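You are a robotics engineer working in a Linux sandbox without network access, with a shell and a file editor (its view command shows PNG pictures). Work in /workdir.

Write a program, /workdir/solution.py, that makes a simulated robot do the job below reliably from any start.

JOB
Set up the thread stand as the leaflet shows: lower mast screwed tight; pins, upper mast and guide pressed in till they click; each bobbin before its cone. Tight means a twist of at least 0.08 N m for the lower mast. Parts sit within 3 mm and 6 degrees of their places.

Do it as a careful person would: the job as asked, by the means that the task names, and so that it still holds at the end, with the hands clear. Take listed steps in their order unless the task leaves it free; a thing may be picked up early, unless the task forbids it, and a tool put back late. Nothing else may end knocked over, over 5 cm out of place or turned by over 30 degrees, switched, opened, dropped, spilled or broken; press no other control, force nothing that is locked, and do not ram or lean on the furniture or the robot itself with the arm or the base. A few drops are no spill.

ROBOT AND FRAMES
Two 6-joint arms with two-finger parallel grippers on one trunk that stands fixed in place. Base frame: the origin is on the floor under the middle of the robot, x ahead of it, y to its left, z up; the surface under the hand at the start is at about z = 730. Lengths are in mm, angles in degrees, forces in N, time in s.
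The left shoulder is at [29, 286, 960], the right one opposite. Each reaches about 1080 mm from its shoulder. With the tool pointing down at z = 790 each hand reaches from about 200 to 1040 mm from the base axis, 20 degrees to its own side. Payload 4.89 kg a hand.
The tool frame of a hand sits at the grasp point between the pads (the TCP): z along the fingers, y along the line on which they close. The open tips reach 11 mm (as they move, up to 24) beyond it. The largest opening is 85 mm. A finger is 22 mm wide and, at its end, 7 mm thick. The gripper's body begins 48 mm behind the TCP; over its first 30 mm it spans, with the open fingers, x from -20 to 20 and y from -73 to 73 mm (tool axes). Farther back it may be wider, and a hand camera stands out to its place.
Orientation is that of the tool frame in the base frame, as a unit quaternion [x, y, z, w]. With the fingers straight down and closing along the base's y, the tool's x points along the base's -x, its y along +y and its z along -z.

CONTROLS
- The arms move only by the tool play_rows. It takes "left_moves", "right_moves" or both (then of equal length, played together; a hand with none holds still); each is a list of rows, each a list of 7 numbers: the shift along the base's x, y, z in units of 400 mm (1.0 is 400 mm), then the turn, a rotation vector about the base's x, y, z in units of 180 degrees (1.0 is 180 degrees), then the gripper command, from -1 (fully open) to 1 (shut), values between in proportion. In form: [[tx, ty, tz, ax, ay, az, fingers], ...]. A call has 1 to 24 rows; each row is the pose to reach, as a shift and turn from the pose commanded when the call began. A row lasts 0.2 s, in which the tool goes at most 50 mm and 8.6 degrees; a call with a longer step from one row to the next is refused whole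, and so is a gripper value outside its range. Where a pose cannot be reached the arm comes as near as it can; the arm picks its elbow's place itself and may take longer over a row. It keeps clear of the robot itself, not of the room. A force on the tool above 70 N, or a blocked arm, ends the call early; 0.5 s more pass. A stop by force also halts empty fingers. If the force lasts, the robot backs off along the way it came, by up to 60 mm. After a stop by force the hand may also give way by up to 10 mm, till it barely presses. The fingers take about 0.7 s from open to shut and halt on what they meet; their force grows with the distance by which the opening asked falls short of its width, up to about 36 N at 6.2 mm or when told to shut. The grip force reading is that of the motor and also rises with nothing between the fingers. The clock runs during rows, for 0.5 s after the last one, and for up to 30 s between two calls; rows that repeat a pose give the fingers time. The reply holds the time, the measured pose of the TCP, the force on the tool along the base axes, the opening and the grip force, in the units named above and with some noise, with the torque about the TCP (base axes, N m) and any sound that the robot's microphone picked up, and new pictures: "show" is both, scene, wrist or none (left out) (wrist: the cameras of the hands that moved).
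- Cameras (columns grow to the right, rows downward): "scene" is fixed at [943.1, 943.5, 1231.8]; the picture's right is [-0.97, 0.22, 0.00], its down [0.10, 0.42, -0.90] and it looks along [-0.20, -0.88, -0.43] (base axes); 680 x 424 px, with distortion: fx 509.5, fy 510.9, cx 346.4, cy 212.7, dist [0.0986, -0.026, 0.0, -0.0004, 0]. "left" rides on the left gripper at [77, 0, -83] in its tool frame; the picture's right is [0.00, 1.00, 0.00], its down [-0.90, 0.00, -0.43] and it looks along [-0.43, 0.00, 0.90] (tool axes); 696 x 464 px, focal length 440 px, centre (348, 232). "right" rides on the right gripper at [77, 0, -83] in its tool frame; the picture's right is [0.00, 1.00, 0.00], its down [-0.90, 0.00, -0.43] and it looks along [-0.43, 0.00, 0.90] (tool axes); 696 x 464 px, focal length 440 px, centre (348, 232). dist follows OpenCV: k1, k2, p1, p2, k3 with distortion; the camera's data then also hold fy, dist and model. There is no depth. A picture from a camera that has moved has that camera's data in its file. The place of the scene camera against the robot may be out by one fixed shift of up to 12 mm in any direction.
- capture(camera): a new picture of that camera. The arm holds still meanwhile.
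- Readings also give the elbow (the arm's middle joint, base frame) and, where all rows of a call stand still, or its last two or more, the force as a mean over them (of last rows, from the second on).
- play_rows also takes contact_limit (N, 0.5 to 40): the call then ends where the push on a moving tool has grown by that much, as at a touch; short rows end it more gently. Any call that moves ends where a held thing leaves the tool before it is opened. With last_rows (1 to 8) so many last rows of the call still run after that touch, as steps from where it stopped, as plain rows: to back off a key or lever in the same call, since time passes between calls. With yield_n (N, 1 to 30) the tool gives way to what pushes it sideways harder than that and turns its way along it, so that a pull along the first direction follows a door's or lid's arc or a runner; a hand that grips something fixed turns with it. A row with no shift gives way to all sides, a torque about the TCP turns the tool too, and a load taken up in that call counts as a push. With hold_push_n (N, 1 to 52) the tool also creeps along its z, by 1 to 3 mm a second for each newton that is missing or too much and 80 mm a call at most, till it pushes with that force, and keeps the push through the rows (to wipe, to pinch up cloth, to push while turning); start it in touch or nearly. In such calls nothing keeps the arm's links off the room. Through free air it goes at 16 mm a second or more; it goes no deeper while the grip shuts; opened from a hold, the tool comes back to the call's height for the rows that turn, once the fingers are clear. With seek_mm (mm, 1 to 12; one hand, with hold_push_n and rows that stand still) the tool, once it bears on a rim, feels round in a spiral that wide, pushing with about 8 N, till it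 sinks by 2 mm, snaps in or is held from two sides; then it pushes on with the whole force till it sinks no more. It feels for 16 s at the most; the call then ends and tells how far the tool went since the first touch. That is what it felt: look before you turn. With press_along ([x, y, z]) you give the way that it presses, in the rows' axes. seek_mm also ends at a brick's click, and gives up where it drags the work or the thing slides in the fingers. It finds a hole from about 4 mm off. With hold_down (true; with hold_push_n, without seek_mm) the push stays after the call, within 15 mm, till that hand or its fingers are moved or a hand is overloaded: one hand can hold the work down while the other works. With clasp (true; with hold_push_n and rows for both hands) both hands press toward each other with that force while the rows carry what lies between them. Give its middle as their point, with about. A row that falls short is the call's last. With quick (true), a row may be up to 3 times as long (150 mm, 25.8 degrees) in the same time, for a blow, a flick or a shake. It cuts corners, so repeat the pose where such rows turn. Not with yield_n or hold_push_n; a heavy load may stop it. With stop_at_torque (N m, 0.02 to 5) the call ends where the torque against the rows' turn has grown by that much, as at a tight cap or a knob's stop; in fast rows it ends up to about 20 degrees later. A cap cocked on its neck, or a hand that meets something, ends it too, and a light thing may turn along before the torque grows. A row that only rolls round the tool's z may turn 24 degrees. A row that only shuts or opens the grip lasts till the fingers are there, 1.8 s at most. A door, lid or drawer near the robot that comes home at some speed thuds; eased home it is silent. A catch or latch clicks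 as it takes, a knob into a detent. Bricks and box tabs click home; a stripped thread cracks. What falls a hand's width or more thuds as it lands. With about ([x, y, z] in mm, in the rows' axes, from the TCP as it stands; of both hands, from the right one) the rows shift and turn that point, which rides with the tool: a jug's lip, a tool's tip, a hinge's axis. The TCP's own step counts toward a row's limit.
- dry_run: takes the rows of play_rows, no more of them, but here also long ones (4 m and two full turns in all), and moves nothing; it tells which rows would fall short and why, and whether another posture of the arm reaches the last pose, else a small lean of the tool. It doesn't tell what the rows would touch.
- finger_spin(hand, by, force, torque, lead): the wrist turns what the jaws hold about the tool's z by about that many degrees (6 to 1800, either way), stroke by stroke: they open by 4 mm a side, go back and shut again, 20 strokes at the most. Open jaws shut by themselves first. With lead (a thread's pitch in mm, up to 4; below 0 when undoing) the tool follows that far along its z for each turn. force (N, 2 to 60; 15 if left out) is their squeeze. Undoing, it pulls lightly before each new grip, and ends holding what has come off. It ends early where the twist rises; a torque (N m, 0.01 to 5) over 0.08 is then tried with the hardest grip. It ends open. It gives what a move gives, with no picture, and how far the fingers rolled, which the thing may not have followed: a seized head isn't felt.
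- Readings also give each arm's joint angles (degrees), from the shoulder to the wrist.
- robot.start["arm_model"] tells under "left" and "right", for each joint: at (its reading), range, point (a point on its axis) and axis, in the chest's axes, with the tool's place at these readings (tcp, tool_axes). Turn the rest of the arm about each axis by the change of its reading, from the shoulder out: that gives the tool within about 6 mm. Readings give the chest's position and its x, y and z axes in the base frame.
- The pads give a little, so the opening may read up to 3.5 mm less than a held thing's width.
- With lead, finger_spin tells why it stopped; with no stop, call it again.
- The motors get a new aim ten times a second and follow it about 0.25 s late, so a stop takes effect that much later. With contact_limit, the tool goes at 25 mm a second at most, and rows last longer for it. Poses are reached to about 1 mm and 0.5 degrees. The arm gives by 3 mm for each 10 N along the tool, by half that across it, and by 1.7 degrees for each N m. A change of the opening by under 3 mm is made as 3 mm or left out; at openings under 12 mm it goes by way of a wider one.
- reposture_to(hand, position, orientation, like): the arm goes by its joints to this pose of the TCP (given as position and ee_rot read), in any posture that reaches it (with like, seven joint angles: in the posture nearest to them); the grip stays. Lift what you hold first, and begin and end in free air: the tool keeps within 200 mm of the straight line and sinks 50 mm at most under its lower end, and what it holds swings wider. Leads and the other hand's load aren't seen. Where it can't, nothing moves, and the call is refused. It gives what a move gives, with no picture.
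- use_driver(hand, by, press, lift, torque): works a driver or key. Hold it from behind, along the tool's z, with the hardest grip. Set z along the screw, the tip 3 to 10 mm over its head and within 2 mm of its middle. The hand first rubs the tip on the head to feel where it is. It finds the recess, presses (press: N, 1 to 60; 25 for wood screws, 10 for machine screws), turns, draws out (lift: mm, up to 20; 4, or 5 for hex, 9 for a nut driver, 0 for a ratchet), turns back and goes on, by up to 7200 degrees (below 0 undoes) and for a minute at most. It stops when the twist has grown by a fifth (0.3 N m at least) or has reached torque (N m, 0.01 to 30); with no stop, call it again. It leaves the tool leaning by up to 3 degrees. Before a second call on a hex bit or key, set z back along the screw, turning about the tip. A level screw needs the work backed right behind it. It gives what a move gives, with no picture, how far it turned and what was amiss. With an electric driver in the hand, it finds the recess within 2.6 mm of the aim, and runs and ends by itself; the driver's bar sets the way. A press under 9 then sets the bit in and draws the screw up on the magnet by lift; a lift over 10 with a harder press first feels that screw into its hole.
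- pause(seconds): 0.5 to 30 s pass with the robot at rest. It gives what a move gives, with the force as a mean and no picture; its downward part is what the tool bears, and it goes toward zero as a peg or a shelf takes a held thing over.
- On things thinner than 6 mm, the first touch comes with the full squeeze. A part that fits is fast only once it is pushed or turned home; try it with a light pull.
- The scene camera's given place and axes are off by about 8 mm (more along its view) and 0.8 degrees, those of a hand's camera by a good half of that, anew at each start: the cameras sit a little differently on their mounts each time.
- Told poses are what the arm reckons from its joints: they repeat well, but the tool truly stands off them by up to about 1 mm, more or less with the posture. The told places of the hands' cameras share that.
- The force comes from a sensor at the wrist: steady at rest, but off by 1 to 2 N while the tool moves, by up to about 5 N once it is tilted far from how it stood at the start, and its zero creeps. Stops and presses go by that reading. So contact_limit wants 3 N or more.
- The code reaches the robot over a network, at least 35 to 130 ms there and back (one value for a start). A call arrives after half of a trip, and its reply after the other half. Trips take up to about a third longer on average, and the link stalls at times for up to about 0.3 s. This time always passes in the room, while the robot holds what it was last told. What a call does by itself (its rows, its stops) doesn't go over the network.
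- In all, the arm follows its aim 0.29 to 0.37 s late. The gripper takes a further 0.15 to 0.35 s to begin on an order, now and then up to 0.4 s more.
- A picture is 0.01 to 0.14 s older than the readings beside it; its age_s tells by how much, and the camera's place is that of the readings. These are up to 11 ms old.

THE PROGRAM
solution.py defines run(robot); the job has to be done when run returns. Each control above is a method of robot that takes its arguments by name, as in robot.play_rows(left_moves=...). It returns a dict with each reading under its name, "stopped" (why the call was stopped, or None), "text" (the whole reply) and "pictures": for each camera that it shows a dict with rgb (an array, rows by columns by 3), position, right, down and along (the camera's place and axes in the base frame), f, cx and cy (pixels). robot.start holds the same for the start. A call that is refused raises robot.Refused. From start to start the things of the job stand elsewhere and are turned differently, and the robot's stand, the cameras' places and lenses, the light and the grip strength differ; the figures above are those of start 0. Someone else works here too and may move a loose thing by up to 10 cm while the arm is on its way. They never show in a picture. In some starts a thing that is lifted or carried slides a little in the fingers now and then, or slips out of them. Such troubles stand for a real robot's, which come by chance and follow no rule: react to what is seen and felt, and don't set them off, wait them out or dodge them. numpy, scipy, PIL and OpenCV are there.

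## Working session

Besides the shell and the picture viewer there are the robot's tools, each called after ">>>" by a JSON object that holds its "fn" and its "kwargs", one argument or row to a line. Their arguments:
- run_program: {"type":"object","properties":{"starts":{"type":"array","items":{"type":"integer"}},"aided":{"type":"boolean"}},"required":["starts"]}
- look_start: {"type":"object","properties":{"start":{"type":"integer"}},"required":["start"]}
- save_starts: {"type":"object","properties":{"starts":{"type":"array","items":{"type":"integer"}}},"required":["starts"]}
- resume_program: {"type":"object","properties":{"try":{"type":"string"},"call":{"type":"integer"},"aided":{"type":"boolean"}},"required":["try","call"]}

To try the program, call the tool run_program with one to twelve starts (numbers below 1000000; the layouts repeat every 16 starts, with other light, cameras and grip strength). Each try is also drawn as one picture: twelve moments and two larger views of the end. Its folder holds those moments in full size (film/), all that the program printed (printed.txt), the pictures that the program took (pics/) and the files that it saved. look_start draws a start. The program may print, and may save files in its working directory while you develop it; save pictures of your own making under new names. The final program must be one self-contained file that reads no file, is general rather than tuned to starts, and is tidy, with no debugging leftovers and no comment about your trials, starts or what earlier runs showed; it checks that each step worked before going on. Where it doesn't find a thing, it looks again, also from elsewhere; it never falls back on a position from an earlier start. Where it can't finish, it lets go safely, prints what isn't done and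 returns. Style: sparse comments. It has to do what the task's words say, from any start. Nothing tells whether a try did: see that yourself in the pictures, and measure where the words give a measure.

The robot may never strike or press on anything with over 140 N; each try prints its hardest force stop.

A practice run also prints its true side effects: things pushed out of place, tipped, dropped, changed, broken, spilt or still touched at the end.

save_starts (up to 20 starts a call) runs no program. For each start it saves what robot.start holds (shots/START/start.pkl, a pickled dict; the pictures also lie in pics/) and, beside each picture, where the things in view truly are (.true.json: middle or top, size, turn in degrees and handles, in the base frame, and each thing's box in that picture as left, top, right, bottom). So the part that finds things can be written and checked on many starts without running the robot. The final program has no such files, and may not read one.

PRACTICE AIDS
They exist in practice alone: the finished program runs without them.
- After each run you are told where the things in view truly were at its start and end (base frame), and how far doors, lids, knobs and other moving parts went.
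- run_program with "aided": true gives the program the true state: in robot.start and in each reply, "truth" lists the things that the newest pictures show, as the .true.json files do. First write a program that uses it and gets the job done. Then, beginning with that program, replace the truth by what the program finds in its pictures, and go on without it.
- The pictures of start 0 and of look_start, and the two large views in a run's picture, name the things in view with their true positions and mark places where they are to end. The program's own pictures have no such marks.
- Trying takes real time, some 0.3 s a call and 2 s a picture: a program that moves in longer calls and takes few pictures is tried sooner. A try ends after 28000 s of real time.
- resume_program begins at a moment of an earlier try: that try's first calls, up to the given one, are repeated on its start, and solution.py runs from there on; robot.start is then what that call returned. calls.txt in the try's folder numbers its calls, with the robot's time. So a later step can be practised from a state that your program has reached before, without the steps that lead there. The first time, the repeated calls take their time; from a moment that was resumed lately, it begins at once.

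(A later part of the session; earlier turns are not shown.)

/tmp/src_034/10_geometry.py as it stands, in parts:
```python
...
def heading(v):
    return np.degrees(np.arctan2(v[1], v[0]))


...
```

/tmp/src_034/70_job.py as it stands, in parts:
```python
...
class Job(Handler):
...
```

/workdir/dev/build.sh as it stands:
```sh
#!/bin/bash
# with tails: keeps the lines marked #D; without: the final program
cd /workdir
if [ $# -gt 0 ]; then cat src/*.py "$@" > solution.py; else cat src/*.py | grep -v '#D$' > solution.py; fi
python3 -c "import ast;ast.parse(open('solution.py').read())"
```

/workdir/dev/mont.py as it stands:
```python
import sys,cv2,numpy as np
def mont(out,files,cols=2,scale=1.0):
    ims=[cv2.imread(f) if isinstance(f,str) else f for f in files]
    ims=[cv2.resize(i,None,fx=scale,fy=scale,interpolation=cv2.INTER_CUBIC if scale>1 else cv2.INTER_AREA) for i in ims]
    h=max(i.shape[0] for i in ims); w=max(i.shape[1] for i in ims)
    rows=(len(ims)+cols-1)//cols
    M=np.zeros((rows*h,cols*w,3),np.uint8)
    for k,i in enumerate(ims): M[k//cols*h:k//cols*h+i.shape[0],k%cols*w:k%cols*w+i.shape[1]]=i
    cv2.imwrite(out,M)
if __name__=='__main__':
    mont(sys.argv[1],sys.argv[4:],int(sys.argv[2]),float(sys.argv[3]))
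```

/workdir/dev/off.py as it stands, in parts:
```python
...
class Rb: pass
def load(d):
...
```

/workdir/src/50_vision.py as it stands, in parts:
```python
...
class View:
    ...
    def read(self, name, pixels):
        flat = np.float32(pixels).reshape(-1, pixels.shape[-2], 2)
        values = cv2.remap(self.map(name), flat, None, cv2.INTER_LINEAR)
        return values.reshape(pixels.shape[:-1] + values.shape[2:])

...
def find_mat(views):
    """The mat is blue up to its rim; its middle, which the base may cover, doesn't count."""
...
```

```bash
cd /workdir && cat > /tmp/matchk.py <<'EOF'
exec(open('/workdir/dev/off.py').read())
L=pickle.load(open('/workdir/dev/layouts.pkl','rb'))
for n in list(range(300,316))+[318,321,334,337]:
    rb=Rb(); rb.start=pickle.load(open('/workdir/shots/%d/start.pkl'%n,'rb')); j=Job(rb)
    first=[View(rb.start['pictures'][x.side],x) for x in j.hands]
    t=time.time(); m=find_mat(first); M=L[n%16]['mat']
    d=(inv(M)@m)
    print(n,n%16,d[:3,3].round(),round(heading(d[:3,0]),1),round(time.time()-t,1))
EOF
OMP_NUM_THREADS=1 python3 /tmp/matchk.py
```

```text
300 12 [-2. -7. -0.] -0.4 0.2
301 13 [-3. -3.  0.] 0.9 0.3
302 14 [-1. -1.  0.] 0.1 0.3
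303 15 [-1. -1.  0.] 0.1 0.3
304 0 [-2. -5. -0.] -1.0 0.3
305 1 [-7. -1.  0.] 0.1 0.3
306 2 [ -0. -10.  -0.] 2.1 0.2
307 3 [ 8.  1. -0.] -0.4 0.4
308 4 [-1. -1.  0.] 0.1 0.3
309 5 [ 6. -4.  1.] -1.2 0.2
310 6 [-0. -2.  0.] 2.0 0.2
311 7 [ 9. -1.  0.] 0.1 0.2
312 8 [-0. -8.  0.] 1.1 0.2
313 9 [-1. -3.  0.] 1.0 0.2
314 10 [-0. -6.  0.] 1.1 0.2
315 11 [ 9. -1.  0.] 0.1 0.2
318 14 [-1. -1.  0.] -1.9 0.2
321 1 [-7. -1.  0.] 2.1 0.2
334 14 [-1. -1.  0.] 0.1 0.2
337 1 [ 3. -1.  0.] 0.1 0.2
```

```bash
cd /workdir && dev/build.sh && md5sum solution.py && cp solution.py /tmp/final_036.py && cp -r src /tmp/src_036 && grep -n "print(" solution.py && (python3 -m pyflakes solution.py 2>/dev/null; true)
```

```text
f319742a6de240b6c41bf0e2c61c4019  solution.py
1767:                    print(f"{kind.name}: {trouble}")
1787:            print(f"Trying again: {trouble}")
1797:        print(f"Stopped: {trouble}. Not done:", ", ".join(kind.name for kind, _ in STEPS[job.done:]))
1801:        print(f"The hand could not be withdrawn: {trouble}")
```

>>> {"fn": "run_program", "kwargs": {
  "starts": [222,212,213,214,215,216]
}}

```text
start 222: the program ran to its end; ended at 956 s after 404 calls; force stops 0; side effects: none; picture: runs/037_start222/film.png
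truly, at the start (base frame, mm): stand base middle [425.0, 550.0, 754.0], turned -90.0 degrees; cone holder middle [400.0, 732.0, 759.0], turned -90.0 degrees; red thread cone middle [299.0, 526.0, 786.0], turned -126.0 degrees; spool cap middle [593.0, 336.0, 749.0], turned -29.0 degrees; red wound bobbin middle [555.0, 620.0, 745.0], turned -90.0 degrees; cone holder middle [355.0, 903.0, 759.0], turned -99.0 degrees; cream thread cone middle [650.0, 818.0, 777.0], turned 140.0 degrees; spool cap middle [338.0, 380.0, 749.0], turned -21.0 degrees; cream wound bobbin middle [537.0, 455.0, 745.0], turned 140.0 degrees; cone holder middle [548.0, 947.0, 759.0], turned -127.0 degrees; teal thread cone middle [485.0, 765.0, 786.0], turned -90.0 degrees; spool cap middle [475.0, 158.0, 749.0], turned -93.0 degrees; teal wound bobbin middle [555.0, 560.0, 745.0], turned -90.0 degrees; spool pin middle [565.0, 855.0, 802.0], turned -90.0 degrees; spool pin middle [565.0, 800.0, 802.0], turned -90.0 degrees; spool pin middle [565.0, 745.0, 802.0], turned -90.0 degrees
truly, at the end (base frame, mm): stand base middle [426.0, 550.0, 754.0], turned -90.0 degrees; cone holder middle [427.0, 630.0, 775.0], turned -105.0 degrees; red thread cone middle [426.0, 629.0, 806.0], turned -142.0 degrees; spool cap middle [427.0, 630.0, 864.0], turned 16.0 degrees; red wound bobbin middle [374.0, 630.0, 761.0], turned -72.0 degrees; cone holder middle [426.0, 470.0, 775.0], turned 44.0 degrees; cream thread cone middle [427.0, 550.0, 806.0], turned -176.0 degrees; spool cap middle [425.0, 470.0, 864.0], turned -23.0 degrees; cream wound bobbin middle [374.0, 550.0, 761.0], turned -41.0 degrees; cone holder middle [426.0, 550.0, 775.0], turned -127.0 degrees; teal thread cone middle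 [425.0, 470.0, 806.0], turned -90.0 degrees; spool cap middle [425.0, 551.0, 864.0], turned -34.0 degrees; teal wound bobbin middle [374.0, 470.0, 761.0], turned 119.0 degrees; lower mast middle [480.0, 550.0, 805.0], turned -57.0 degrees; upper mast middle [480.0, 550.0, 893.0], turned -45.0 degrees; thread guide middle [453.0, 549.0, 948.0], turned -90.0 degrees
teal cone: it sticks 44 mm above its seat
teal cone: it sticks 43 mm above its seat
teal cone: it sticks 22 mm above its seat
teal cone: it is not where it was
red bobbin: the fingers didn't close on it

start 212: the program ran to its end; ended at 819 s after 338 calls; force stops 0; side effects: none; picture: runs/037_start212/film.png
truly, at the start (base frame, mm): stand base middle [375.0, 600.0, 754.0], turned -90.0 degrees; cone holder middle [350.0, 782.0, 759.0], turned -90.0 degrees; red thread cone middle [655.0, 318.0, 777.0], turned -55.0 degrees; spool cap middle [261.0, 694.0, 749.0], turned 151.0 degrees; red wound bobbin middle [544.0, 519.0, 745.0], turned -162.0 degrees; cone holder middle [285.0, 932.0, 759.0], turned -19.0 degrees; cream thread cone middle [407.0, 936.0, 786.0], turned 161.0 degrees; spool cap middle [572.0, 259.0, 746.0], turned 104.0 degrees; cream wound bobbin middle [477.0, 473.0, 745.0], turned -133.0 degrees; cone holder middle [261.0, 838.0, 759.0], turned 48.0 degrees; teal thread cone middle [456.0, 799.0, 786.0], turned -93.0 degrees; spool cap middle [210.0, 537.0, 740.0], turned 75.0 degrees; teal wound bobbin middle [505.0, 610.0, 745.0], turned -90.0 degrees; spool pin middle [515.0, 905.0, 802.0], turned -90.0 degrees; spool pin middle [515.0, 850.0, 802.0], turned -90.0 degrees; spool pin middle [515.0, 795.0, 802.0], turned -90.0 degrees
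truly, at the end (base frame, mm): stand base middle [375.0, 600.0, 754.0], turned -90.0 degrees; cone holder middle [375.0, 681.0, 775.0], turned -90.0 degrees; red thread cone middle [374.0, 681.0, 806.0], turned -25.0 degrees; spool cap middle [375.0, 680.0, 864.0], turned 136.0 degrees; red wound bobbin middle [324.0, 680.0, 761.0], turned -148.0 degrees; cone holder middle [375.0, 520.0, 775.0], turned 141.0 degrees; cream thread cone middle [375.0, 600.0, 806.0], turned -169.0 degrees; spool cap middle [376.0, 601.0, 864.0], turned 168.0 degrees; cream wound bobbin middle [324.0, 600.0, 761.0], turned 48.0 degrees; cone holder middle [375.0, 601.0, 775.0], turned 78.0 degrees; teal thread cone middle [376.0, 520.0, 806.0], turned -108.0 degrees; spool cap middle [375.0, 520.0, 864.0], turned 46.0 degrees; teal wound bobbin middle [323.0, 520.0, 761.0], turned 118.0 degrees; lower mast middle [429.0, 600.0, 805.0], turned -42.0 degrees; upper mast middle [429.0, 600.0, 893.0], turned -46.0 degrees; thread guide middle [402.0, 601.0, 948.0], turned -91.0 degrees

start 213: the program ran to its end; ended at 828 s after 356 calls; force stops 0; side effects: none; picture: runs/037_start213/film.png
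truly, at the start (base frame, mm): stand base middle [760.0, 88.0, 754.0], turned -135.0 degrees; cone holder middle [876.0, 224.0, 759.0], turned 65.0 degrees; red thread cone middle [567.0, 89.0, 786.0], turned -135.0 degrees; spool cap middle [650.0, -128.0, 749.0], turned -62.0 degrees; red wound bobbin middle [902.0, 46.0, 745.0], turned -135.0 degrees; cone holder middle [919.0, 382.0, 759.0], turned -134.0 degrees; cream thread cone middle [1048.0, 335.0, 786.0], turned -140.0 degrees; spool cap middle [707.0, 244.0, 746.0], turned -32.0 degrees; cream wound bobbin middle [769.0, -84.0, 745.0], turned 161.0 degrees; cone holder middle [814.0, 358.0, 756.0], turned 10.0 degrees; teal thread cone middle [955.0, 198.0, 786.0], turned -135.0 degrees; spool cap middle [722.0, -122.0, 749.0], turned 166.0 degrees; teal wound bobbin middle [859.0, 3.0, 745.0], turned -135.0 degrees; spool pin middle [1075.0, 205.0, 802.0], turned -135.0 degrees; spool pin middle [1036.0, 166.0, 802.0], turned -135.0 degrees; spool pin middle [997.0, 127.0, 802.0], turned -135.0 degrees
truly, at the end (base frame, mm): stand base middle [760.0, 88.0, 754.0], turned -135.0 degrees; cone holder middle [817.0, 145.0, 775.0], turned 65.0 degrees; red thread cone middle [818.0, 145.0, 806.0], turned -120.0 degrees; spool cap middle [818.0, 145.0, 864.0], turned -32.0 degrees; red wound bobbin middle [780.0, 181.0, 761.0], turned 151.0 degrees; cone holder middle [704.0, 32.0, 775.0], turned -104.0 degrees; cream thread cone middle [761.0, 88.0, 806.0], turned 175.0 degrees; spool cap middle [761.0, 88.0, 864.0], turned -49.0 degrees; cream wound bobbin middle [724.0, 125.0, 761.0], turned 146.0 degrees; cone holder middle [761.0, 89.0, 775.0], turned 84.0 degrees; teal thread cone middle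 [704.0, 33.0, 806.0], turned -150.0 degrees; spool cap middle [704.0, 32.0, 864.0], turned -178.0 degrees; teal wound bobbin middle [667.0, 69.0, 761.0], turned -150.0 degrees; lower mast middle [799.0, 50.0, 805.0], turned -120.0 degrees; upper mast middle [799.0, 50.0, 893.0], turned -103.0 degrees; thread guide middle [779.0, 69.0, 948.0], turned -133.0 degrees
teal cone: it slipped out of the fingers

start 214: the program ran to its end; ended at 380 s after 139 calls; force stops 0; side effects: ts pin2 is still touched; picture: runs/037_start214/film.png
truly, at the start (base frame, mm): stand base middle [425.0, 550.0, 754.0], turned -90.0 degrees; cone holder middle [400.0, 732.0, 759.0], turned -90.0 degrees; red thread cone middle [475.0, 360.0, 786.0], turned -54.0 degrees; spool cap middle [323.0, 590.0, 749.0], turned -82.0 degrees; red wound bobbin middle [578.0, 423.0, 745.0], turned -12.0 degrees; cone holder middle [569.0, 947.0, 759.0], turned 55.0 degrees; cream thread cone middle [443.0, 930.0, 786.0], turned 26.0 degrees; spool cap middle [296.0, 533.0, 749.0], turned 138.0 degrees; cream wound bobbin middle [490.0, 710.0, 745.0], turned 94.0 degrees; cone holder middle [352.0, 844.0, 759.0], turned 66.0 degrees; teal thread cone middle [485.0, 765.0, 786.0], turned -90.0 degrees; spool cap middle [605.0, 249.0, 749.0], turned -142.0 degrees; teal wound bobbin middle [555.0, 560.0, 745.0], turned -90.0 degrees; spool pin middle [565.0, 855.0, 802.0], turned -90.0 degrees; spool pin middle [565.0, 800.0, 802.0], turned -90.0 degrees; spool pin middle [565.0, 745.0, 802.0], turned -90.0 degrees
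truly, at the end (base frame, mm): stand base middle [425.0, 550.0, 754.0], turned -90.0 degrees; cone holder middle [400.0, 732.0, 759.0], turned -90.0 degrees; red thread cone middle [475.0, 360.0, 786.0], turned -54.0 degrees; spool cap middle [323.0, 590.0, 749.0], turned -82.0 degrees; red wound bobbin middle [578.0, 423.0, 745.0], turned -12.0 degrees; cone holder middle [569.0, 947.0, 759.0], turned 55.0 degrees; cream thread cone middle [443.0, 930.0, 786.0], turned 26.0 degrees; spool cap middle [296.0, 533.0, 749.0], turned 138.0 degrees; cream wound bobbin middle [490.0, 711.0, 745.0], turned 94.0 degrees; cone holder middle [352.0, 844.0, 759.0], turned 66.0 degrees; teal thread cone middle [484.0, 766.0, 786.0], turned -91.0 degrees; spool cap middle [605.0, 249.0, 749.0], turned -142.0 degrees; teal wound bobbin middle [555.0, 560.0, 745.0], turned -90.0 degrees; spool pin middle [565.0, 855.0, 802.0], turned -90.0 degrees; spool pin middle [565.0, 800.0, 802.0], turned -90.0 degrees; spool pin middle [444.0, 696.0, 913.0], turned -55.0 degrees
pin: it slipped out of the fingers
pin: it can't be put there with this grip
pin: it can't be put there with this grip
pin: there is nowhere to put it down
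pin: it can't be put there with this grip
pin: it can't be put there with this grip
pin: there is nowhere to put it down
pin: it can't be put there with this grip
pin: it can't be put there with this grip
Stopped: the pin could not be fitted. Not done: pin, pin, pin, cone holder, cone holder, cone holder, red cone, cream cone, teal cone, cap, cap, cap, red bobbin, cream bobbin, teal bobbin, upper mast, guide
Trying again: there is nowhere to put it down
Trying again: there is nowhere to put it down
The hand could not be withdrawn: there is nowhere to put it down

start 215: the program ran to its end; ended at 892 s after 369 calls; force stops 0; side effects: none; picture: runs/037_start215/film.png
truly, at the start (base frame, mm): stand base middle [425.0, 550.0, 754.0], turned -90.0 degrees; cone holder middle [388.0, 745.0, 759.0], turned -104.0 degrees; red thread cone middle [342.0, 263.0, 786.0], turned -125.0 degrees; spool cap middle [505.0, 352.0, 749.0], turned -62.0 degrees; red wound bobbin middle [581.0, 457.0, 745.0], turned 137.0 degrees; cone holder middle [595.0, 950.0, 759.0], turned 15.0 degrees; cream thread cone middle [305.0, 720.0, 786.0], turned 164.0 degrees; spool cap middle [294.0, 351.0, 749.0], turned 65.0 degrees; cream wound bobbin middle [555.0, 500.0, 745.0], turned -90.0 degrees; cone holder middle [680.0, 818.0, 750.0], turned -117.0 degrees; teal thread cone middle [485.0, 765.0, 786.0], turned -90.0 degrees; spool cap middle [570.0, 163.0, 749.0], turned -62.0 degrees; teal wound bobbin middle [555.0, 560.0, 745.0], turned -90.0 degrees; spool pin middle [565.0, 855.0, 802.0], turned -90.0 degrees; spool pin middle [565.0, 800.0, 802.0], turned -90.0 degrees; spool pin middle [565.0, 745.0, 802.0], turned -90.0 degrees
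truly, at the end (base frame, mm): stand base middle [425.0, 550.0, 754.0], turned -90.0 degrees; cone holder middle [425.0, 550.0, 775.0], turned -164.0 degrees; red thread cone middle [425.0, 630.0, 806.0], turned -65.0 degrees; spool cap middle [425.0, 549.0, 864.0], turned -33.0 degrees; red wound bobbin middle [373.0, 630.0, 761.0], turned -162.0 degrees; cone holder middle [425.0, 470.0, 775.0], turned 164.0 degrees; cream thread cone middle [425.0, 549.0, 806.0], turned -167.0 degrees; spool cap middle [426.0, 470.0, 864.0], turned 65.0 degrees; cream wound bobbin middle [373.0, 550.0, 761.0], turned -46.0 degrees; cone holder middle [425.0, 630.0, 775.0], turned -103.0 degrees; teal thread cone middle [426.0, 471.0, 806.0], turned -120.0 degrees; spool cap middle [424.0, 630.0, 864.0], turned -2.0 degrees; teal wound bobbin middle [373.0, 470.0, 761.0], turned 119.0 degrees; lower mast middle [479.0, 550.0, 805.0], turned -60.0 degrees; upper mast middle [479.0, 550.0, 893.0], turned -47.0 degrees; thread guide middle [452.0, 551.0, 948.0], turned -92.0 degrees

start 216: the program ran to its end; ended at 788 s after 336 calls; force stops 0; side effects: none; picture: runs/037_start216/film.png
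truly, at the start (base frame, mm): stand base middle [725.0, 53.0, 754.0], turned -135.0 degrees; cone holder middle [836.0, 199.0, 759.0], turned -135.0 degrees; red thread cone middle [682.0, -204.0, 786.0], turned -43.0 degrees; spool cap middle [498.0, -258.0, 749.0], turned 134.0 degrees; red wound bobbin middle [753.0, -138.0, 745.0], turned -179.0 degrees; cone holder middle [973.0, 225.0, 759.0], turned 108.0 degrees; cream thread cone middle [1040.0, 277.0, 786.0], turned -9.0 degrees; spool cap middle [680.0, 162.0, 749.0], turned 24.0 degrees; cream wound bobbin middle [731.0, -93.0, 745.0], turned -64.0 degrees; cone holder middle [770.0, 315.0, 756.0], turned 156.0 degrees; teal thread cone middle [908.0, 133.0, 786.0], turned 60.0 degrees; spool cap middle [437.0, -168.0, 749.0], turned -169.0 degrees; teal wound bobbin middle [824.0, -32.0, 745.0], turned -135.0 degrees; spool pin middle [1039.0, 169.0, 802.0], turned -135.0 degrees; spool pin middle [1001.0, 131.0, 802.0], turned -135.0 degrees; spool pin middle [962.0, 92.0, 802.0], turned -135.0 degrees
truly, at the end (base frame, mm): stand base middle [725.0, 53.0, 754.0], turned -135.0 degrees; cone holder middle [725.0, 53.0, 775.0], turned -75.0 degrees; red thread cone middle [781.0, 109.0, 806.0], turned -13.0 degrees; spool cap middle [725.0, 53.0, 864.0], turned 164.0 degrees; red wound bobbin middle [745.0, 146.0, 761.0], turned 165.0 degrees; cone holder middle [781.0, 109.0, 775.0], turned 93.0 degrees; cream thread cone middle [725.0, 54.0, 806.0], turned -38.0 degrees; spool cap middle [669.0, -3.0, 864.0], turned 10.0 degrees; cream wound bobbin middle [688.0, 89.0, 761.0], turned -95.0 degrees; cone holder middle [669.0, -4.0, 775.0], turned -130.0 degrees; teal thread cone middle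 [669.0, -3.0, 806.0], turned 45.0 degrees; spool cap middle [782.0, 109.0, 864.0], turned -139.0 degrees; teal wound bobbin middle [632.0, 33.0, 761.0], turned -150.0 degrees; lower mast middle [763.0, 14.0, 805.0], turned -119.0 degrees; upper mast middle [763.0, 14.0, 893.0], turned -105.0 degrees; thread guide middle [744.0, 34.0, 948.0], turned -136.0 degrees
```

View /workdir/runs/037_start214/film.png

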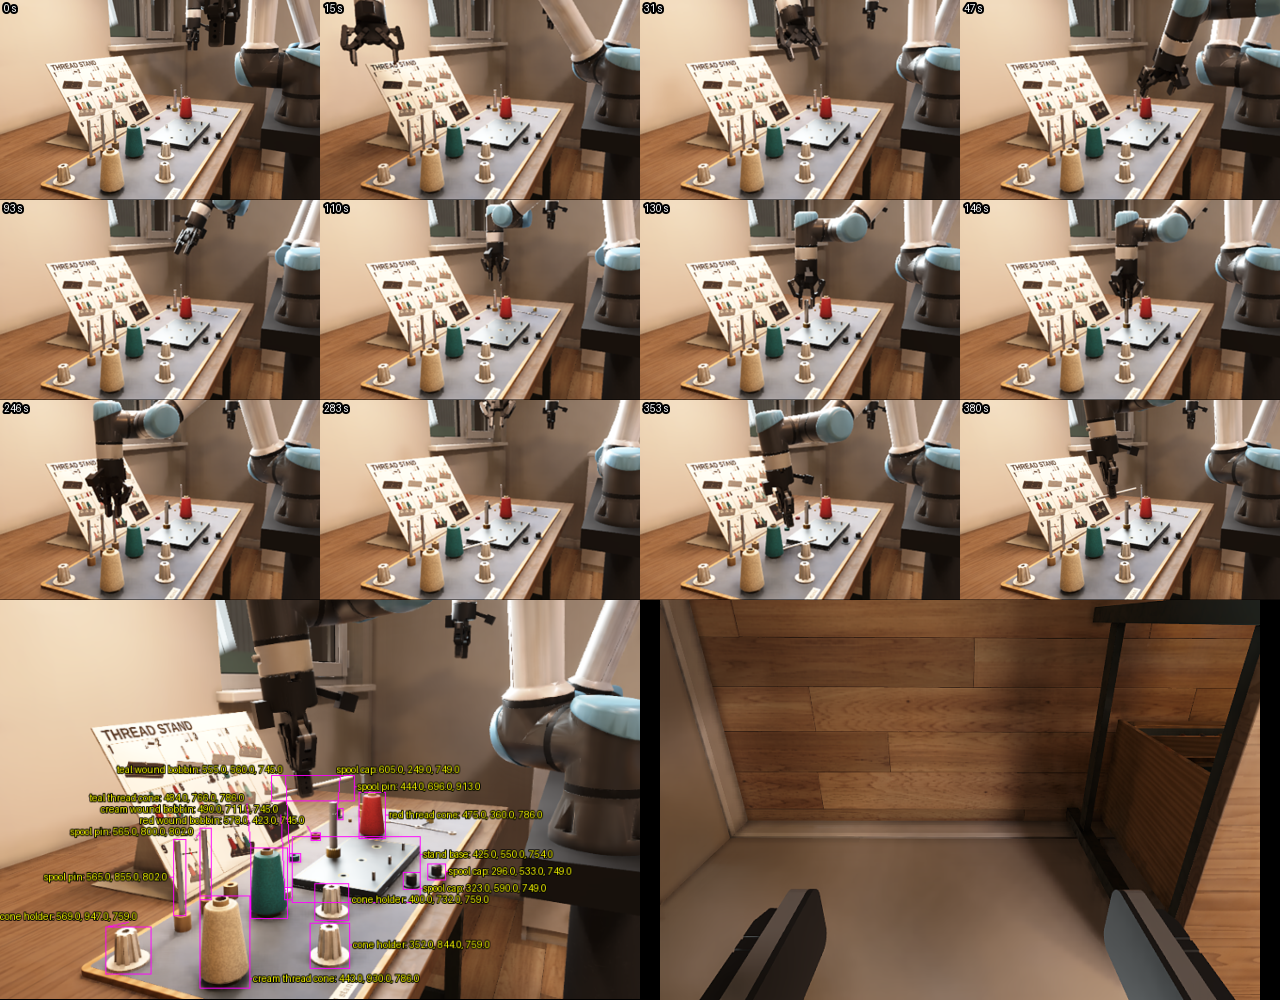

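```bash
cd /workdir && cat src/10_geometry.py src/30_arm.py src/40_room.py
```

```text
"""Sets up the thread stand in the leaflet's order, by sight (hand cameras), touch and sound.

Lengths are in mm and angles in degrees. Poses are 4 x 4 matrices. The stand's frame lies on top of
its base, x along the row of pins and y towards the mast. A part's frame lies at its foot, z up.
"""
from contextlib import suppress
from dataclasses import dataclass
from functools import lru_cache
from itertools import islice, product

import cv2
import numpy as np
from numpy.linalg import inv, norm
from scipy.spatial.transform import Rotation

X, Y, Z = np.eye(3)


def unit(v):
    return v / np.maximum(norm(v, axis=-1, keepdims=True), 1e-9)


def pose(place=(0, 0, 0), axes=np.eye(3)):
    T = np.eye(4)
    T[:3, :3], T[:3, 3] = axes, place
    return T


def shift(x=0, y=0, z=0):
    return pose((x, y, z))


def turn(axis, degrees):
    return pose(axes=Rotation.from_rotvec(np.radians(degrees) * np.asarray(axis)).as_matrix())


def moved(T, by):
    return pose(T[:3, 3] + by, T[:3, :3])


def twisted(T, twist):
    """T shifted by twist[:3] and turned about its own origin by twist[3:] (radians)."""
    return pose(T[:3, 3] + twist[:3], Rotation.from_rotvec(twist[3:]).as_matrix() @ T[:3, :3])


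def twist_between(A, B):
    return np.r_[B[:3, 3] - A[:3, 3], Rotation.from_matrix(B[:3, :3] @ A[:3, :3].T).as_rotvec()]


def apply(T, points):
    return np.asarray(points, float) @ T[:3, :3].T + T[:3, 3]


def angle(a, b):
    return np.degrees(np.arctan2(norm(np.cross(a, b)), np.dot(a, b)))


def heading(v):
    return np.degrees(np.arctan2(v[1], v[0]))


def wrap(degrees):
    return (degrees + 180) % 360 - 180


def aligned(T, axis):
    """T turned the shortest way so that its z lies along axis."""
    return twisted(T, np.r_[0, 0, 0, unit(np.cross(T[:3, 2], axis)) * np.radians(angle(T[:3, 2], axis))])


def grid(*axes):
    return np.stack(np.meshgrid(*axes, indexing="ij"), -1).reshape(-1, len(axes)).astype(float)


SPINS = np.array([turn(Z, spin) for spin in range(0, 360, 15)])


# ---------------------------------------------------------------- the robot

FINGERS_DOWN = turn(Y, 180)
CAMERA = shift(77.1, 0, -82.6) @ turn(Y, -25.4) @ turn(Z, 90)
WIDEST, PAD_HALF = 85, 11
UPPER_ARM, FOREARM, WRIST_ASIDE, WRIST_LINK, WRIST_TO_TCP = 425, 392, 134, 100, 242
SHOULDERS = {"left": np.array([60., 420, 960]), "right": np.array([60., -420, 960])}
ROW_MM, ROW_DEGREES, CALL_ROWS = 42, 8, 24
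ROW_UNITS = np.repeat([400, np.pi], 3)
GIVE = 0.53                   # mm for each newton
STAND_OFF, SPARE = 70, 16     # how far back the hand takes its last look, and how much wider than a part it opens


class Lost(Exception):
    """A step went wrong in a way that a fresh look may mend."""


def tool_turn(yaw, tilt):
    """Fingers down, then tilted forward (the camera sinks), then turned about the vertical."""
    return turn(Z, yaw) @ turn(Y, -tilt) @ FINGERS_DOWN


def fingertip(opening):
    """How far the tips stand beyond the TCP: they swing on 57 mm links."""
    return 24 - 57.15 * (1 - np.cos(np.arcsin(opening / 114.3 - 0.103)))


@lru_cache
def hand_balls(opening):
    """Balls (x, y, z, radius) in the tool frame that fill the gripper and its camera."""
    y, z = opening / 2, fingertip(opening)
    finger = np.vstack([
        grid([-11, 0, 11], [y, y + 6.5], [z], [0]),
        grid([-7.5, 0, 7.5], [y + 3.5], z - np.arange(4, 36, 6), [3.5]),
        grid([-4, 4], [y + 7], z - np.arange(15, 46, 8), [6]),
        *[grid([-7, 7], [(1 - f) * (y + 23) + f * (y / 10 + 60)], [(1 - f) * (z - 48) - f * 70], [10])
          for f in (0, 0.33, 0.67, 1)],
        grid([-13, 0, 13], [y / 2 + 9], [z / 2 - 50], [7]),
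        grid([-14, -7, 0, 7, 14], [0, 10, 20], [-54], [6]),
        grid([0], [8, 25], [-68, -86], [21]),
        grid([0], [48], [-74], [14]),
    ])
    flange = np.c_[31 * SPINS[::2, :2, 0], np.tile([-109, 8], (12, 1))]
    trunk = grid([0], [0], [-130, -155, -185, -215], [42])
    socket = grid([-38, -50], [-8, 8], [-87, -100, -113], [8])
    camera = [[45, 0, -117, 8], [56, 0, -112, 8], [66, 0, -107, 8], [85, 0, -97, 21]]
    return np.vstack([finger, finger * [1, -1, 1, 1], flange, trunk, socket, camera])


def posture(side, poses):
    """For tool poses (n, 4, 4): how near each is to the arm's limits (1 or more: beyond them), the last
    joint's angle, balls (n, k, 4) that fill the wrist and forearm, and the upper arm's ends (n, 2, 3)."""
    mirror = np.array([1, 1 if side == "left" else -1, 1])
    tcp, x, z = (poses[:, :3, 3] - SHOULDERS[side]) * mirror, poses[:, :3, 0] * mirror, poses[:, :3, 2] * mirror
    wrist = tcp - WRIST_TO_TCP * z
    pan = np.arctan2(wrist[:, 1], wrist[:, 0]) + np.arcsin(np.minimum(WRIST_ASIDE / norm(wrist[:, :2], axis=1), 1))
    out = np.c_[np.cos(pan), np.sin(pan), 0 * pan]
    aside = np.cross(Z, out)
    link = unit(np.cross(z, aside))
    end = wrist - WRIST_LINK * link + WRIST_ASIDE * aside
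    ahead, span = np.sum(end * out, 1), norm(end, axis=1)
    bend = np.arccos(np.clip((span ** 2 - UPPER_ARM ** 2 - FOREARM ** 2) / (2 * UPPER_ARM * FOREARM), -1, 1))
    lift = np.arctan2(ahead, end[:, 2]) - np.arctan2(FOREARM * np.sin(bend), UPPER_ARM + FOREARM * np.cos(bend))
    roll = np.degrees(np.arctan2(np.sum(np.cross(link, x) * z, 1), -np.sum(link * x, 1)))
    strain = np.max([(span - 740) / 72, (198 - span) / 50, (260 - ahead) / 170, (abs(roll) - 150) / 21,
                     (abs(np.sum(z * aside, 1)) - 0.7) / 0.23, 0 * span], axis=0)
    elbow = UPPER_ARM * (np.sin(lift)[:, None] * out + np.cos(lift)[:, None] * Z)
    middles = [wrist, wrist + 30 * link, end - WRIST_ASIDE * aside, end - 65 * aside, end, end + 30 * aside]
    middles += [end + f * (elbow - end) for f in (0.2, 0.4, 0.6)]
    middles = np.stack(middles, 1) * mirror + SHOULDERS[side]
    upper = np.stack([-WRIST_ASIDE * aside, elbow - WRIST_ASIDE * aside], 1) * mirror + SHOULDERS[side]
    return strain, roll, np.concatenate([middles, np.full(middles.shape[:2] + (1,), 52.)], 2), upper


def line(start, goal, extra_turn=0):
    """Closely spaced poses from start to goal; extra_turn sends the hand the other way round."""
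    yaw = wrap(2 * np.degrees(np.arctan2(*Rotation.from_matrix(goal[:3, :3] @ start[:3, :3].T).as_quat()[2:])))
    rest = twist_between(start, pose(goal[:3, 3], turn(Z, -yaw)[:3, :3] @ goal[:3, :3]))
    yaw = np.radians(yaw + extra_turn)
    f = np.linspace(0, 1, 2 + int(max(norm(rest[:3]) / 10, np.hypot(yaw, norm(rest[3:])) / 0.06)))[:, None]
    poses = np.tile(start, (len(f), 1, 1))
    poses[:, :3, :3] = (Rotation.from_rotvec(f * yaw * Z) * Rotation.from_rotvec(f * rest[3:])).as_matrix() @ start[:3, :3]
    poses[:, :3, 3] += f * rest[:3]
    return poses


def paced(path, step):
    """Poses for rows along a path (its start left out), easing in and out."""
    twists = [twist_between(A, B) for A, B in zip(path, path[1:])]
    effort = np.cumsum([0] + [max(norm(t[:3]) / step, np.degrees(norm(t[3:])) / ROW_DEGREES, 1e-6) for t in twists])
    pace = np.ones(int(np.ceil(effort[-1])))
    if len(pace) > 2:
        pace = np.r_[0.5, pace[1:], 0.5]
    spots = np.interp(np.cumsum(pace)[:-1] / pace.sum() * effort[-1], effort, np.arange(len(path)))
    return [twisted(path[int(s)], s % 1 * twists[int(s)]) for s in spots] + [path[-1]]


class Hand:
    def __init__(self, robot, side):
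        self.robot, self.side = robot, side
        self.mount = np.eye(4)      # the camera's true pose in its told one
        self.bias = np.zeros(6)     # the tool's pose by the last picture, less that by the readings
        self.calibrated = self.clicked = False
        self.load = None
        self.fingers = WIDEST
        self.note(robot.start)

    def note(self, reply, aim=None):
        """Takes in a reply. pose is where the tool is; aim is where it is told to be, and lies beyond in a push."""
        self.reply = reply
        sounds = [text for text in reply["text"].splitlines() if text.startswith("heard")]
        self.clicked |= any("snap" in sound or "click" in sound for sound in sounds)
        self.opening = reply[self.side + "_opening"]
        axes = Rotation.from_quat(reply[self.side + "_ee_rot"]).as_matrix()
        self.pose = twisted(pose(reply[self.side + "_position"], axes), self.bias)
        self.stopped = reply["stopped"] or ("out of reach" if "out of reach" in reply["text"] else None)
        self.aim = self.pose if aim is None or self.stopped else aim
        return reply

    def play(self, poses, **options):
        """Plays the poses as rows. Returns why they were stopped, or None."""
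        for first in range(0, len(poses), CALL_ROWS):
            chunk = poses[first:first + CALL_ROWS]
            rows = [[*(twist_between(self.aim, T) / ROW_UNITS).tolist(), 1 - 2 * self.fingers / WIDEST] for T in chunk]
            try:
                reply = self.robot.play_rows(**{self.side + "_moves": rows}, **options)
            except self.robot.Refused as refusal:
                raise Lost(f"a move was refused: {refusal}")
            self.note(reply, None if "hold_push_n" in options else chunk[-1])
            if self.load and self.opening < self.load.width - 5:
                self.load = None
                raise Lost("it slipped out of the fingers")
            if self.stopped:
                break
        return self.stopped

    def follow(self, poses):
        """Moves through free air and lets the arm settle. If it meets something, it goes back a little."""
        trail = [self.aim] + poses
        stopped = self.play(poses + poses[-1:])
        if stopped:
            here = np.argmin([norm(twist_between(T, self.pose) * np.repeat([1, 200], 3)) for T in trail])
            self.play(paced(line(self.aim, trail[max(here - 2, 0)]), 15))
        if stopped or norm(self.pose[:3, 3] - poses[-1][:3, 3]) > 6:
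            raise Lost(f"the {self.side} arm fell short of its pose ({stopped})")

    def move(self, goal, step=15):
        self.follow(paced(line(self.aim, goal), step))

    def feel(self, by, force, step=2.5, first=0):
        """Shifts the aim slowly by this much, after a first small jump. True if the tool met something on the way."""
        poses = paced(line(moved(self.aim, first), moved(self.aim, first + by)), step)
        return bool(self.play(poses + poses[-1:], contact_limit=force))

    def push_down(self, way, force):
        """Lowers the tool by way and on, so that it pushes with this force on what stops it there or before."""
        self.feel((self.pose[2, 3] - self.aim[2, 3] - way - GIVE * force - 1) * Z, force, 1.5 if way < 20 else 5)

    def relax(self):
        if norm(self.aim[:3, 3] - self.pose[:3, 3]) > 2:
            self.play([moved(self.aim, self.pose[:3, 3] - self.aim[:3, 3])])

    def set_fingers(self, opening):
        self.fingers = float(min(opening, WIDEST))
        if opening:
            self.load = None
        if abs(self.fingers - self.opening) > 3:
            self.play([self.aim])

    def back_off(self):
        self.relax()
        if self.fingers < 1 < self.opening:
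            self.set_fingers(self.opening + SPARE)
        self.move(self.aim @ shift(z=-STAND_OFF), 12)

    def load_pose(self):
        return self.pose @ self.load.inside

    def balls(self, poses, opening=None, load=None):
        """Balls (n, k, 4) that fill hand, load and forearm at these poses."""
        own = hand_balls(max(self.opening, self.fingers) if opening is None else opening)
        if load is not None:
            own = np.vstack([own, load])
        middles = own[:, :3] @ poses[:, :3, :3].transpose(0, 2, 1) + poses[:, None, :3, 3]
        radii = np.broadcast_to(own[:, 3:], middles.shape[:2] + (1,))
        return np.concatenate([np.concatenate([middles, radii], 2), posture(self.side, poses)[2]], 1)

    def solids(self, T):
        """What the other arm must keep clear of when this one's tool is at T."""
        shoulder, elbow = posture(self.side, T[None])[3][0]
        upper = aligned(pose((shoulder + elbow) / 2), elbow - shoulder), (110, 0, UPPER_ARM / 2 + 110)
        return [upper] + [(pose(b[:3]), (b[3] + 45, 0, b[3] + 45)) for b in self.balls(T[None])[0] if b[3] > 20]

    def snap(self):
        view = View(self.robot.capture(camera=self.side)["pictures"][self.side], self)
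        self.bias += twist_between(self.pose, view.tool)
        self.pose = self.aim = view.tool
        return view


# ---------------------------------------------------------------- keeping clear

def clearance(balls, solids):
    """For balls (n, k, 4): the least gap to the solids, one figure for each of the n; 30 stands for any wider gap too."""
    gap = np.full(balls.shape[:2], 30.)
    lows, highs = balls.min(0), balls.max(0)
    middles, spans = (lows + highs)[:, :3].T / 2, (highs - lows)[:, :3].T / 2 + highs[:, 3] + 30
    for place, (hx, hy, hz) in solids:
        reach = abs(place[:3, :3]) @ [hx, hy or hx, hz]
        near = np.flatnonzero(np.all(abs(middles - place[:3, 3:]) < spans + reach[:, None], 0))
        if len(near):
            x, y, z = abs(np.moveaxis((balls[:, near, :3] - place[:3, 3]) @ place[:3, :3], 2, 0))
            q = np.array([x - hx, y - hy, z - hz] if hy else [np.sqrt(x * x + y * y) - hx, z - hz])
            distance = norm(np.maximum(q, 0), axis=0) + np.minimum(q.max(0), 0)
            gap[:, near] = np.minimum(gap[:, near], distance - balls[:, near, 3])
    return gap.min(1)


def furniture(mat):
    """The robot's own mount, the walls, and the leaflet that stands behind the mat."""
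    return [box(-200, 170, -590, 590, 700, 802), *[(pose(shoulder - 40 * Z), (85, 0, 125)) for shoulder in SHOULDERS.values()],
            box(-2000, 2000, 500, 900, -100, 1500, mat), box(1400, 1800, -2000, 2000, -100, 1500, mat),
            box(-195, 195, 250, 400, -20, 110, mat), box(-213, 213, 0, 302, -25, 2, mat @ LEAFLET_PLACE)]


def lifted(hand, T, height):
    """T raised to this height, and drawn in towards the shoulder if the arm could not reach it there."""
    T = moved(T, max(0, height - T[2, 3]) * Z)
    inward = unit((SHOULDERS[hand.side] - T[:3, 3]) * [1, 1, 0])
    options = np.array([moved(T, d * inward) for d in (0, 20, 40, 70, 100, 150, -40, -80)])
    return options[np.argmin(np.maximum(posture(hand.side, options)[0], 0.8))]


def swung(hand, path, drawn_in):
    """The path bent so that the wrist swings round the shoulder, drawn in by so much half way."""
    wrist = (path[:, :2, 3] - WRIST_TO_TCP * path[:, :2, 2] - SHOULDERS[hand.side][:2]) @ [1, 1j]
    f = np.linspace(0, 1, len(path))
    radius = abs(wrist[0]) * (1 - f) + abs(wrist[-1]) * f - drawn_in * np.sin(np.pi * f)
    bent = radius * np.exp(1j * (np.angle(wrist[0]) * (1 - f) + np.angle(wrist[-1]) * f)) - wrist
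    path = path.copy()
    path[:, :2, 3] += np.c_[bent.real, bent.imag]
    return path


def route(hand, goal, solids, lowest):
    """The lowest free way to goal (up, across, down) as poses for rows."""
    load = None if hand.load is None else hand.load.balls()

    def gaps(poses):
        return clearance(hand.balls(np.array(poses), load=load), solids)

    def workable(path):
        strain, roll, *_ = posture(hand.side, path)
        return strain.max() < max(1, strain[0] + 0.02) and np.abs(np.diff(roll)).max() < 40

    start_gap, goal_gap = gaps([hand.aim, goal])
    low = max(lowest, min(hand.aim[2, 3], goal[2, 3]))
    for margin in (20, 8, 2):
        for height in np.arange(low, 1180, 25):
            a, b = lifted(hand, hand.aim, height), lifted(hand, goal, height)
            straight = [line(a, b, extra) for extra in (0, 360, -360)]
            for across in filter(workable, straight + [swung(hand, p, d) for d in (0, 90, -70) for p in straight]):
                legs = [line(hand.aim, a), across, line(b, goal)]
                path = np.concatenate(legs)
                away = norm(path[:, None, :3, 3] - [hand.aim[:3, 3], goal[:3, 3]], axis=2)
                wanted = np.minimum(margin, np.min([start_gap - 2, goal_gap - 2] + away * 0.08, 1))
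                if workable(path) and np.all(gaps(path) >= wanted):
                    legs = [paced(leg, 30 if hand.load else ROW_MM) for leg in legs if np.ptp(leg, axis=0).max() > 1e-6]
                    return [T for leg in legs for T in leg + leg[-1:]] or [goal]
    raise Lost(f"no free way for the {hand.side} hand")


def viewpoints(hand, point, distance, solids, yaw=None, tilt=-15):
    """Free tool poses that have point in view, those first that come nearest to this yaw and tilt."""
    options = grid(np.arange(-180, 180, 15), [-28, -15, 0, 15, 30, 45], [0.8, 1, 1.25])
    poses = np.array([tool_turn((yaw or 0) + dy, t) for dy, t, _ in options])
    sight = CAMERA[:3, :3] @ unit(np.array([0, -0.1, 1]))
    poses[:, :3, 3] = point - distance * options[:, 2:] * (poses[:, :3, :3] @ sight) - poses[:, :3, :3] @ CAMERA[:3, 3]
    strain, roll, *_ = posture(hand.side, poses)
    turning = abs(roll - posture(hand.side, hand.aim[None])[1]) / 150 if yaw is None else abs(options[:, 0]) / 60
    cost = turning + abs(options[:, 1] - tilt) / 15 + 5 * abs(options[:, 2] - 1) + strain
    poses = poses[[i for i in np.argsort(cost) if strain[i] < 0.85][:120]]
    return poses[clearance(hand.balls(poses, WIDEST), solids) > 20] if len(poses) else poses


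@lru_cache
def grips(kind):
    """Ways to hold a part, the plainest first: a cost, and the tool's poses in the part's frame all round its axis."""
    body, options = kind.shape.pieces[0], []
    shoulder = body.heights[body.radii > kind.width / 4].max()
    for tilt in (*range(-60, 61, 10), *range(75, 136, 15), *range(-75, -136, -15)):
        shallowest = 1 if abs(tilt) > 45 and not kind.rack else max(-4.5, kind.hold + 3.2 - shoulder)
        lowerings = (0,) if abs(tilt) < 55 else range(0, kind.hold - 19, 18) if kind.rack else (0, -3) if kind.brim else (0,)
        options += [(abs(tilt - 2) / 20 + less / 4 + abs(lower) / 12, tilt, kind.depth - less, kind.hold - lower)
                    for less in ((0, 2, 3, 4, 5) if kind.depth < 7 else (0, 2, 4, 7, 10, 12, 14))
                    for lower in lowerings if kind.depth - less > shallowest]
    spins = SPINS[SPINS[:, 1, 0] > 0.2] if kind is GUIDE else SPINS    # the guide's arm stays in the camera's view
    return [(cost, spins @ shift(z=hold) @ tool_turn(0, tilt) @ shift(z=depth - fingertip(kind.width)))
            for cost, tilt, depth, hold in sorted(options)]


def stance(hand, kind, place, grasps, rise, ground, solids, held):
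    """For each grasp on a part at place: how awkward it is to come in, and to lift the part by rise (inf: not at all).
    A grip that is already made may use up the margins that were left in planning it."""
    tools = place @ grasps
    way_in = [tools @ shift(z=-d) for d in np.linspace(0, STAND_OFF, 4)]
    poses = np.array(way_in + [shift(z=h) @ tools for h in (rise / 2, rise + 10)])
    strain = posture(hand.side, poses.reshape(-1, 4, 4))[0].reshape(len(poses), -1).max(0)
    cost = np.where(strain < (0.97 if held else 0.9), 2 * strain ** 2, np.inf)
    if kind.rack and not held:
        # Tips that stop short of a lying rod's axis go on down to the ground, which takes level jaws.
        short = np.sum((grasps @ [0, 0, fingertip(kind.width), 1])[:, :2] * grasps[:, :2, 2], 1) < 2
        cost[short & (abs(tools[:, 2, 1]) > 0.13)] = np.inf
    own = [] if held else solids_of([(kind.shape, place)])
    for opening, margin in ((kind.width + 8, -1.5), (kind.width + SPARE, 1.5)):
        if len(fine := np.flatnonzero(np.isfinite(cost))):
            balls = hand.balls(tools[fine], opening)
            cost[fine] += np.interp(clearance(balls, ground), (-2 if held else 1.4, 1.5), (8, 0), left=np.inf)
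            cost[fine[clearance(balls, own) < margin]] = np.inf
    if len(fine := np.flatnonzero(np.isfinite(cost))):
        balls = hand.balls(poses[:, fine].reshape(-1, 4, 4), kind.width + SPARE)
        gap = clearance(balls, solids).reshape(len(poses), -1).min(0)
        cost[fine] += np.interp(gap, (0.5 if held else 2.4, 2.5, 4, 6, 9, 16), (9, 5, 3, 1.4, 0.6, 0), left=np.inf)
    return cost
```

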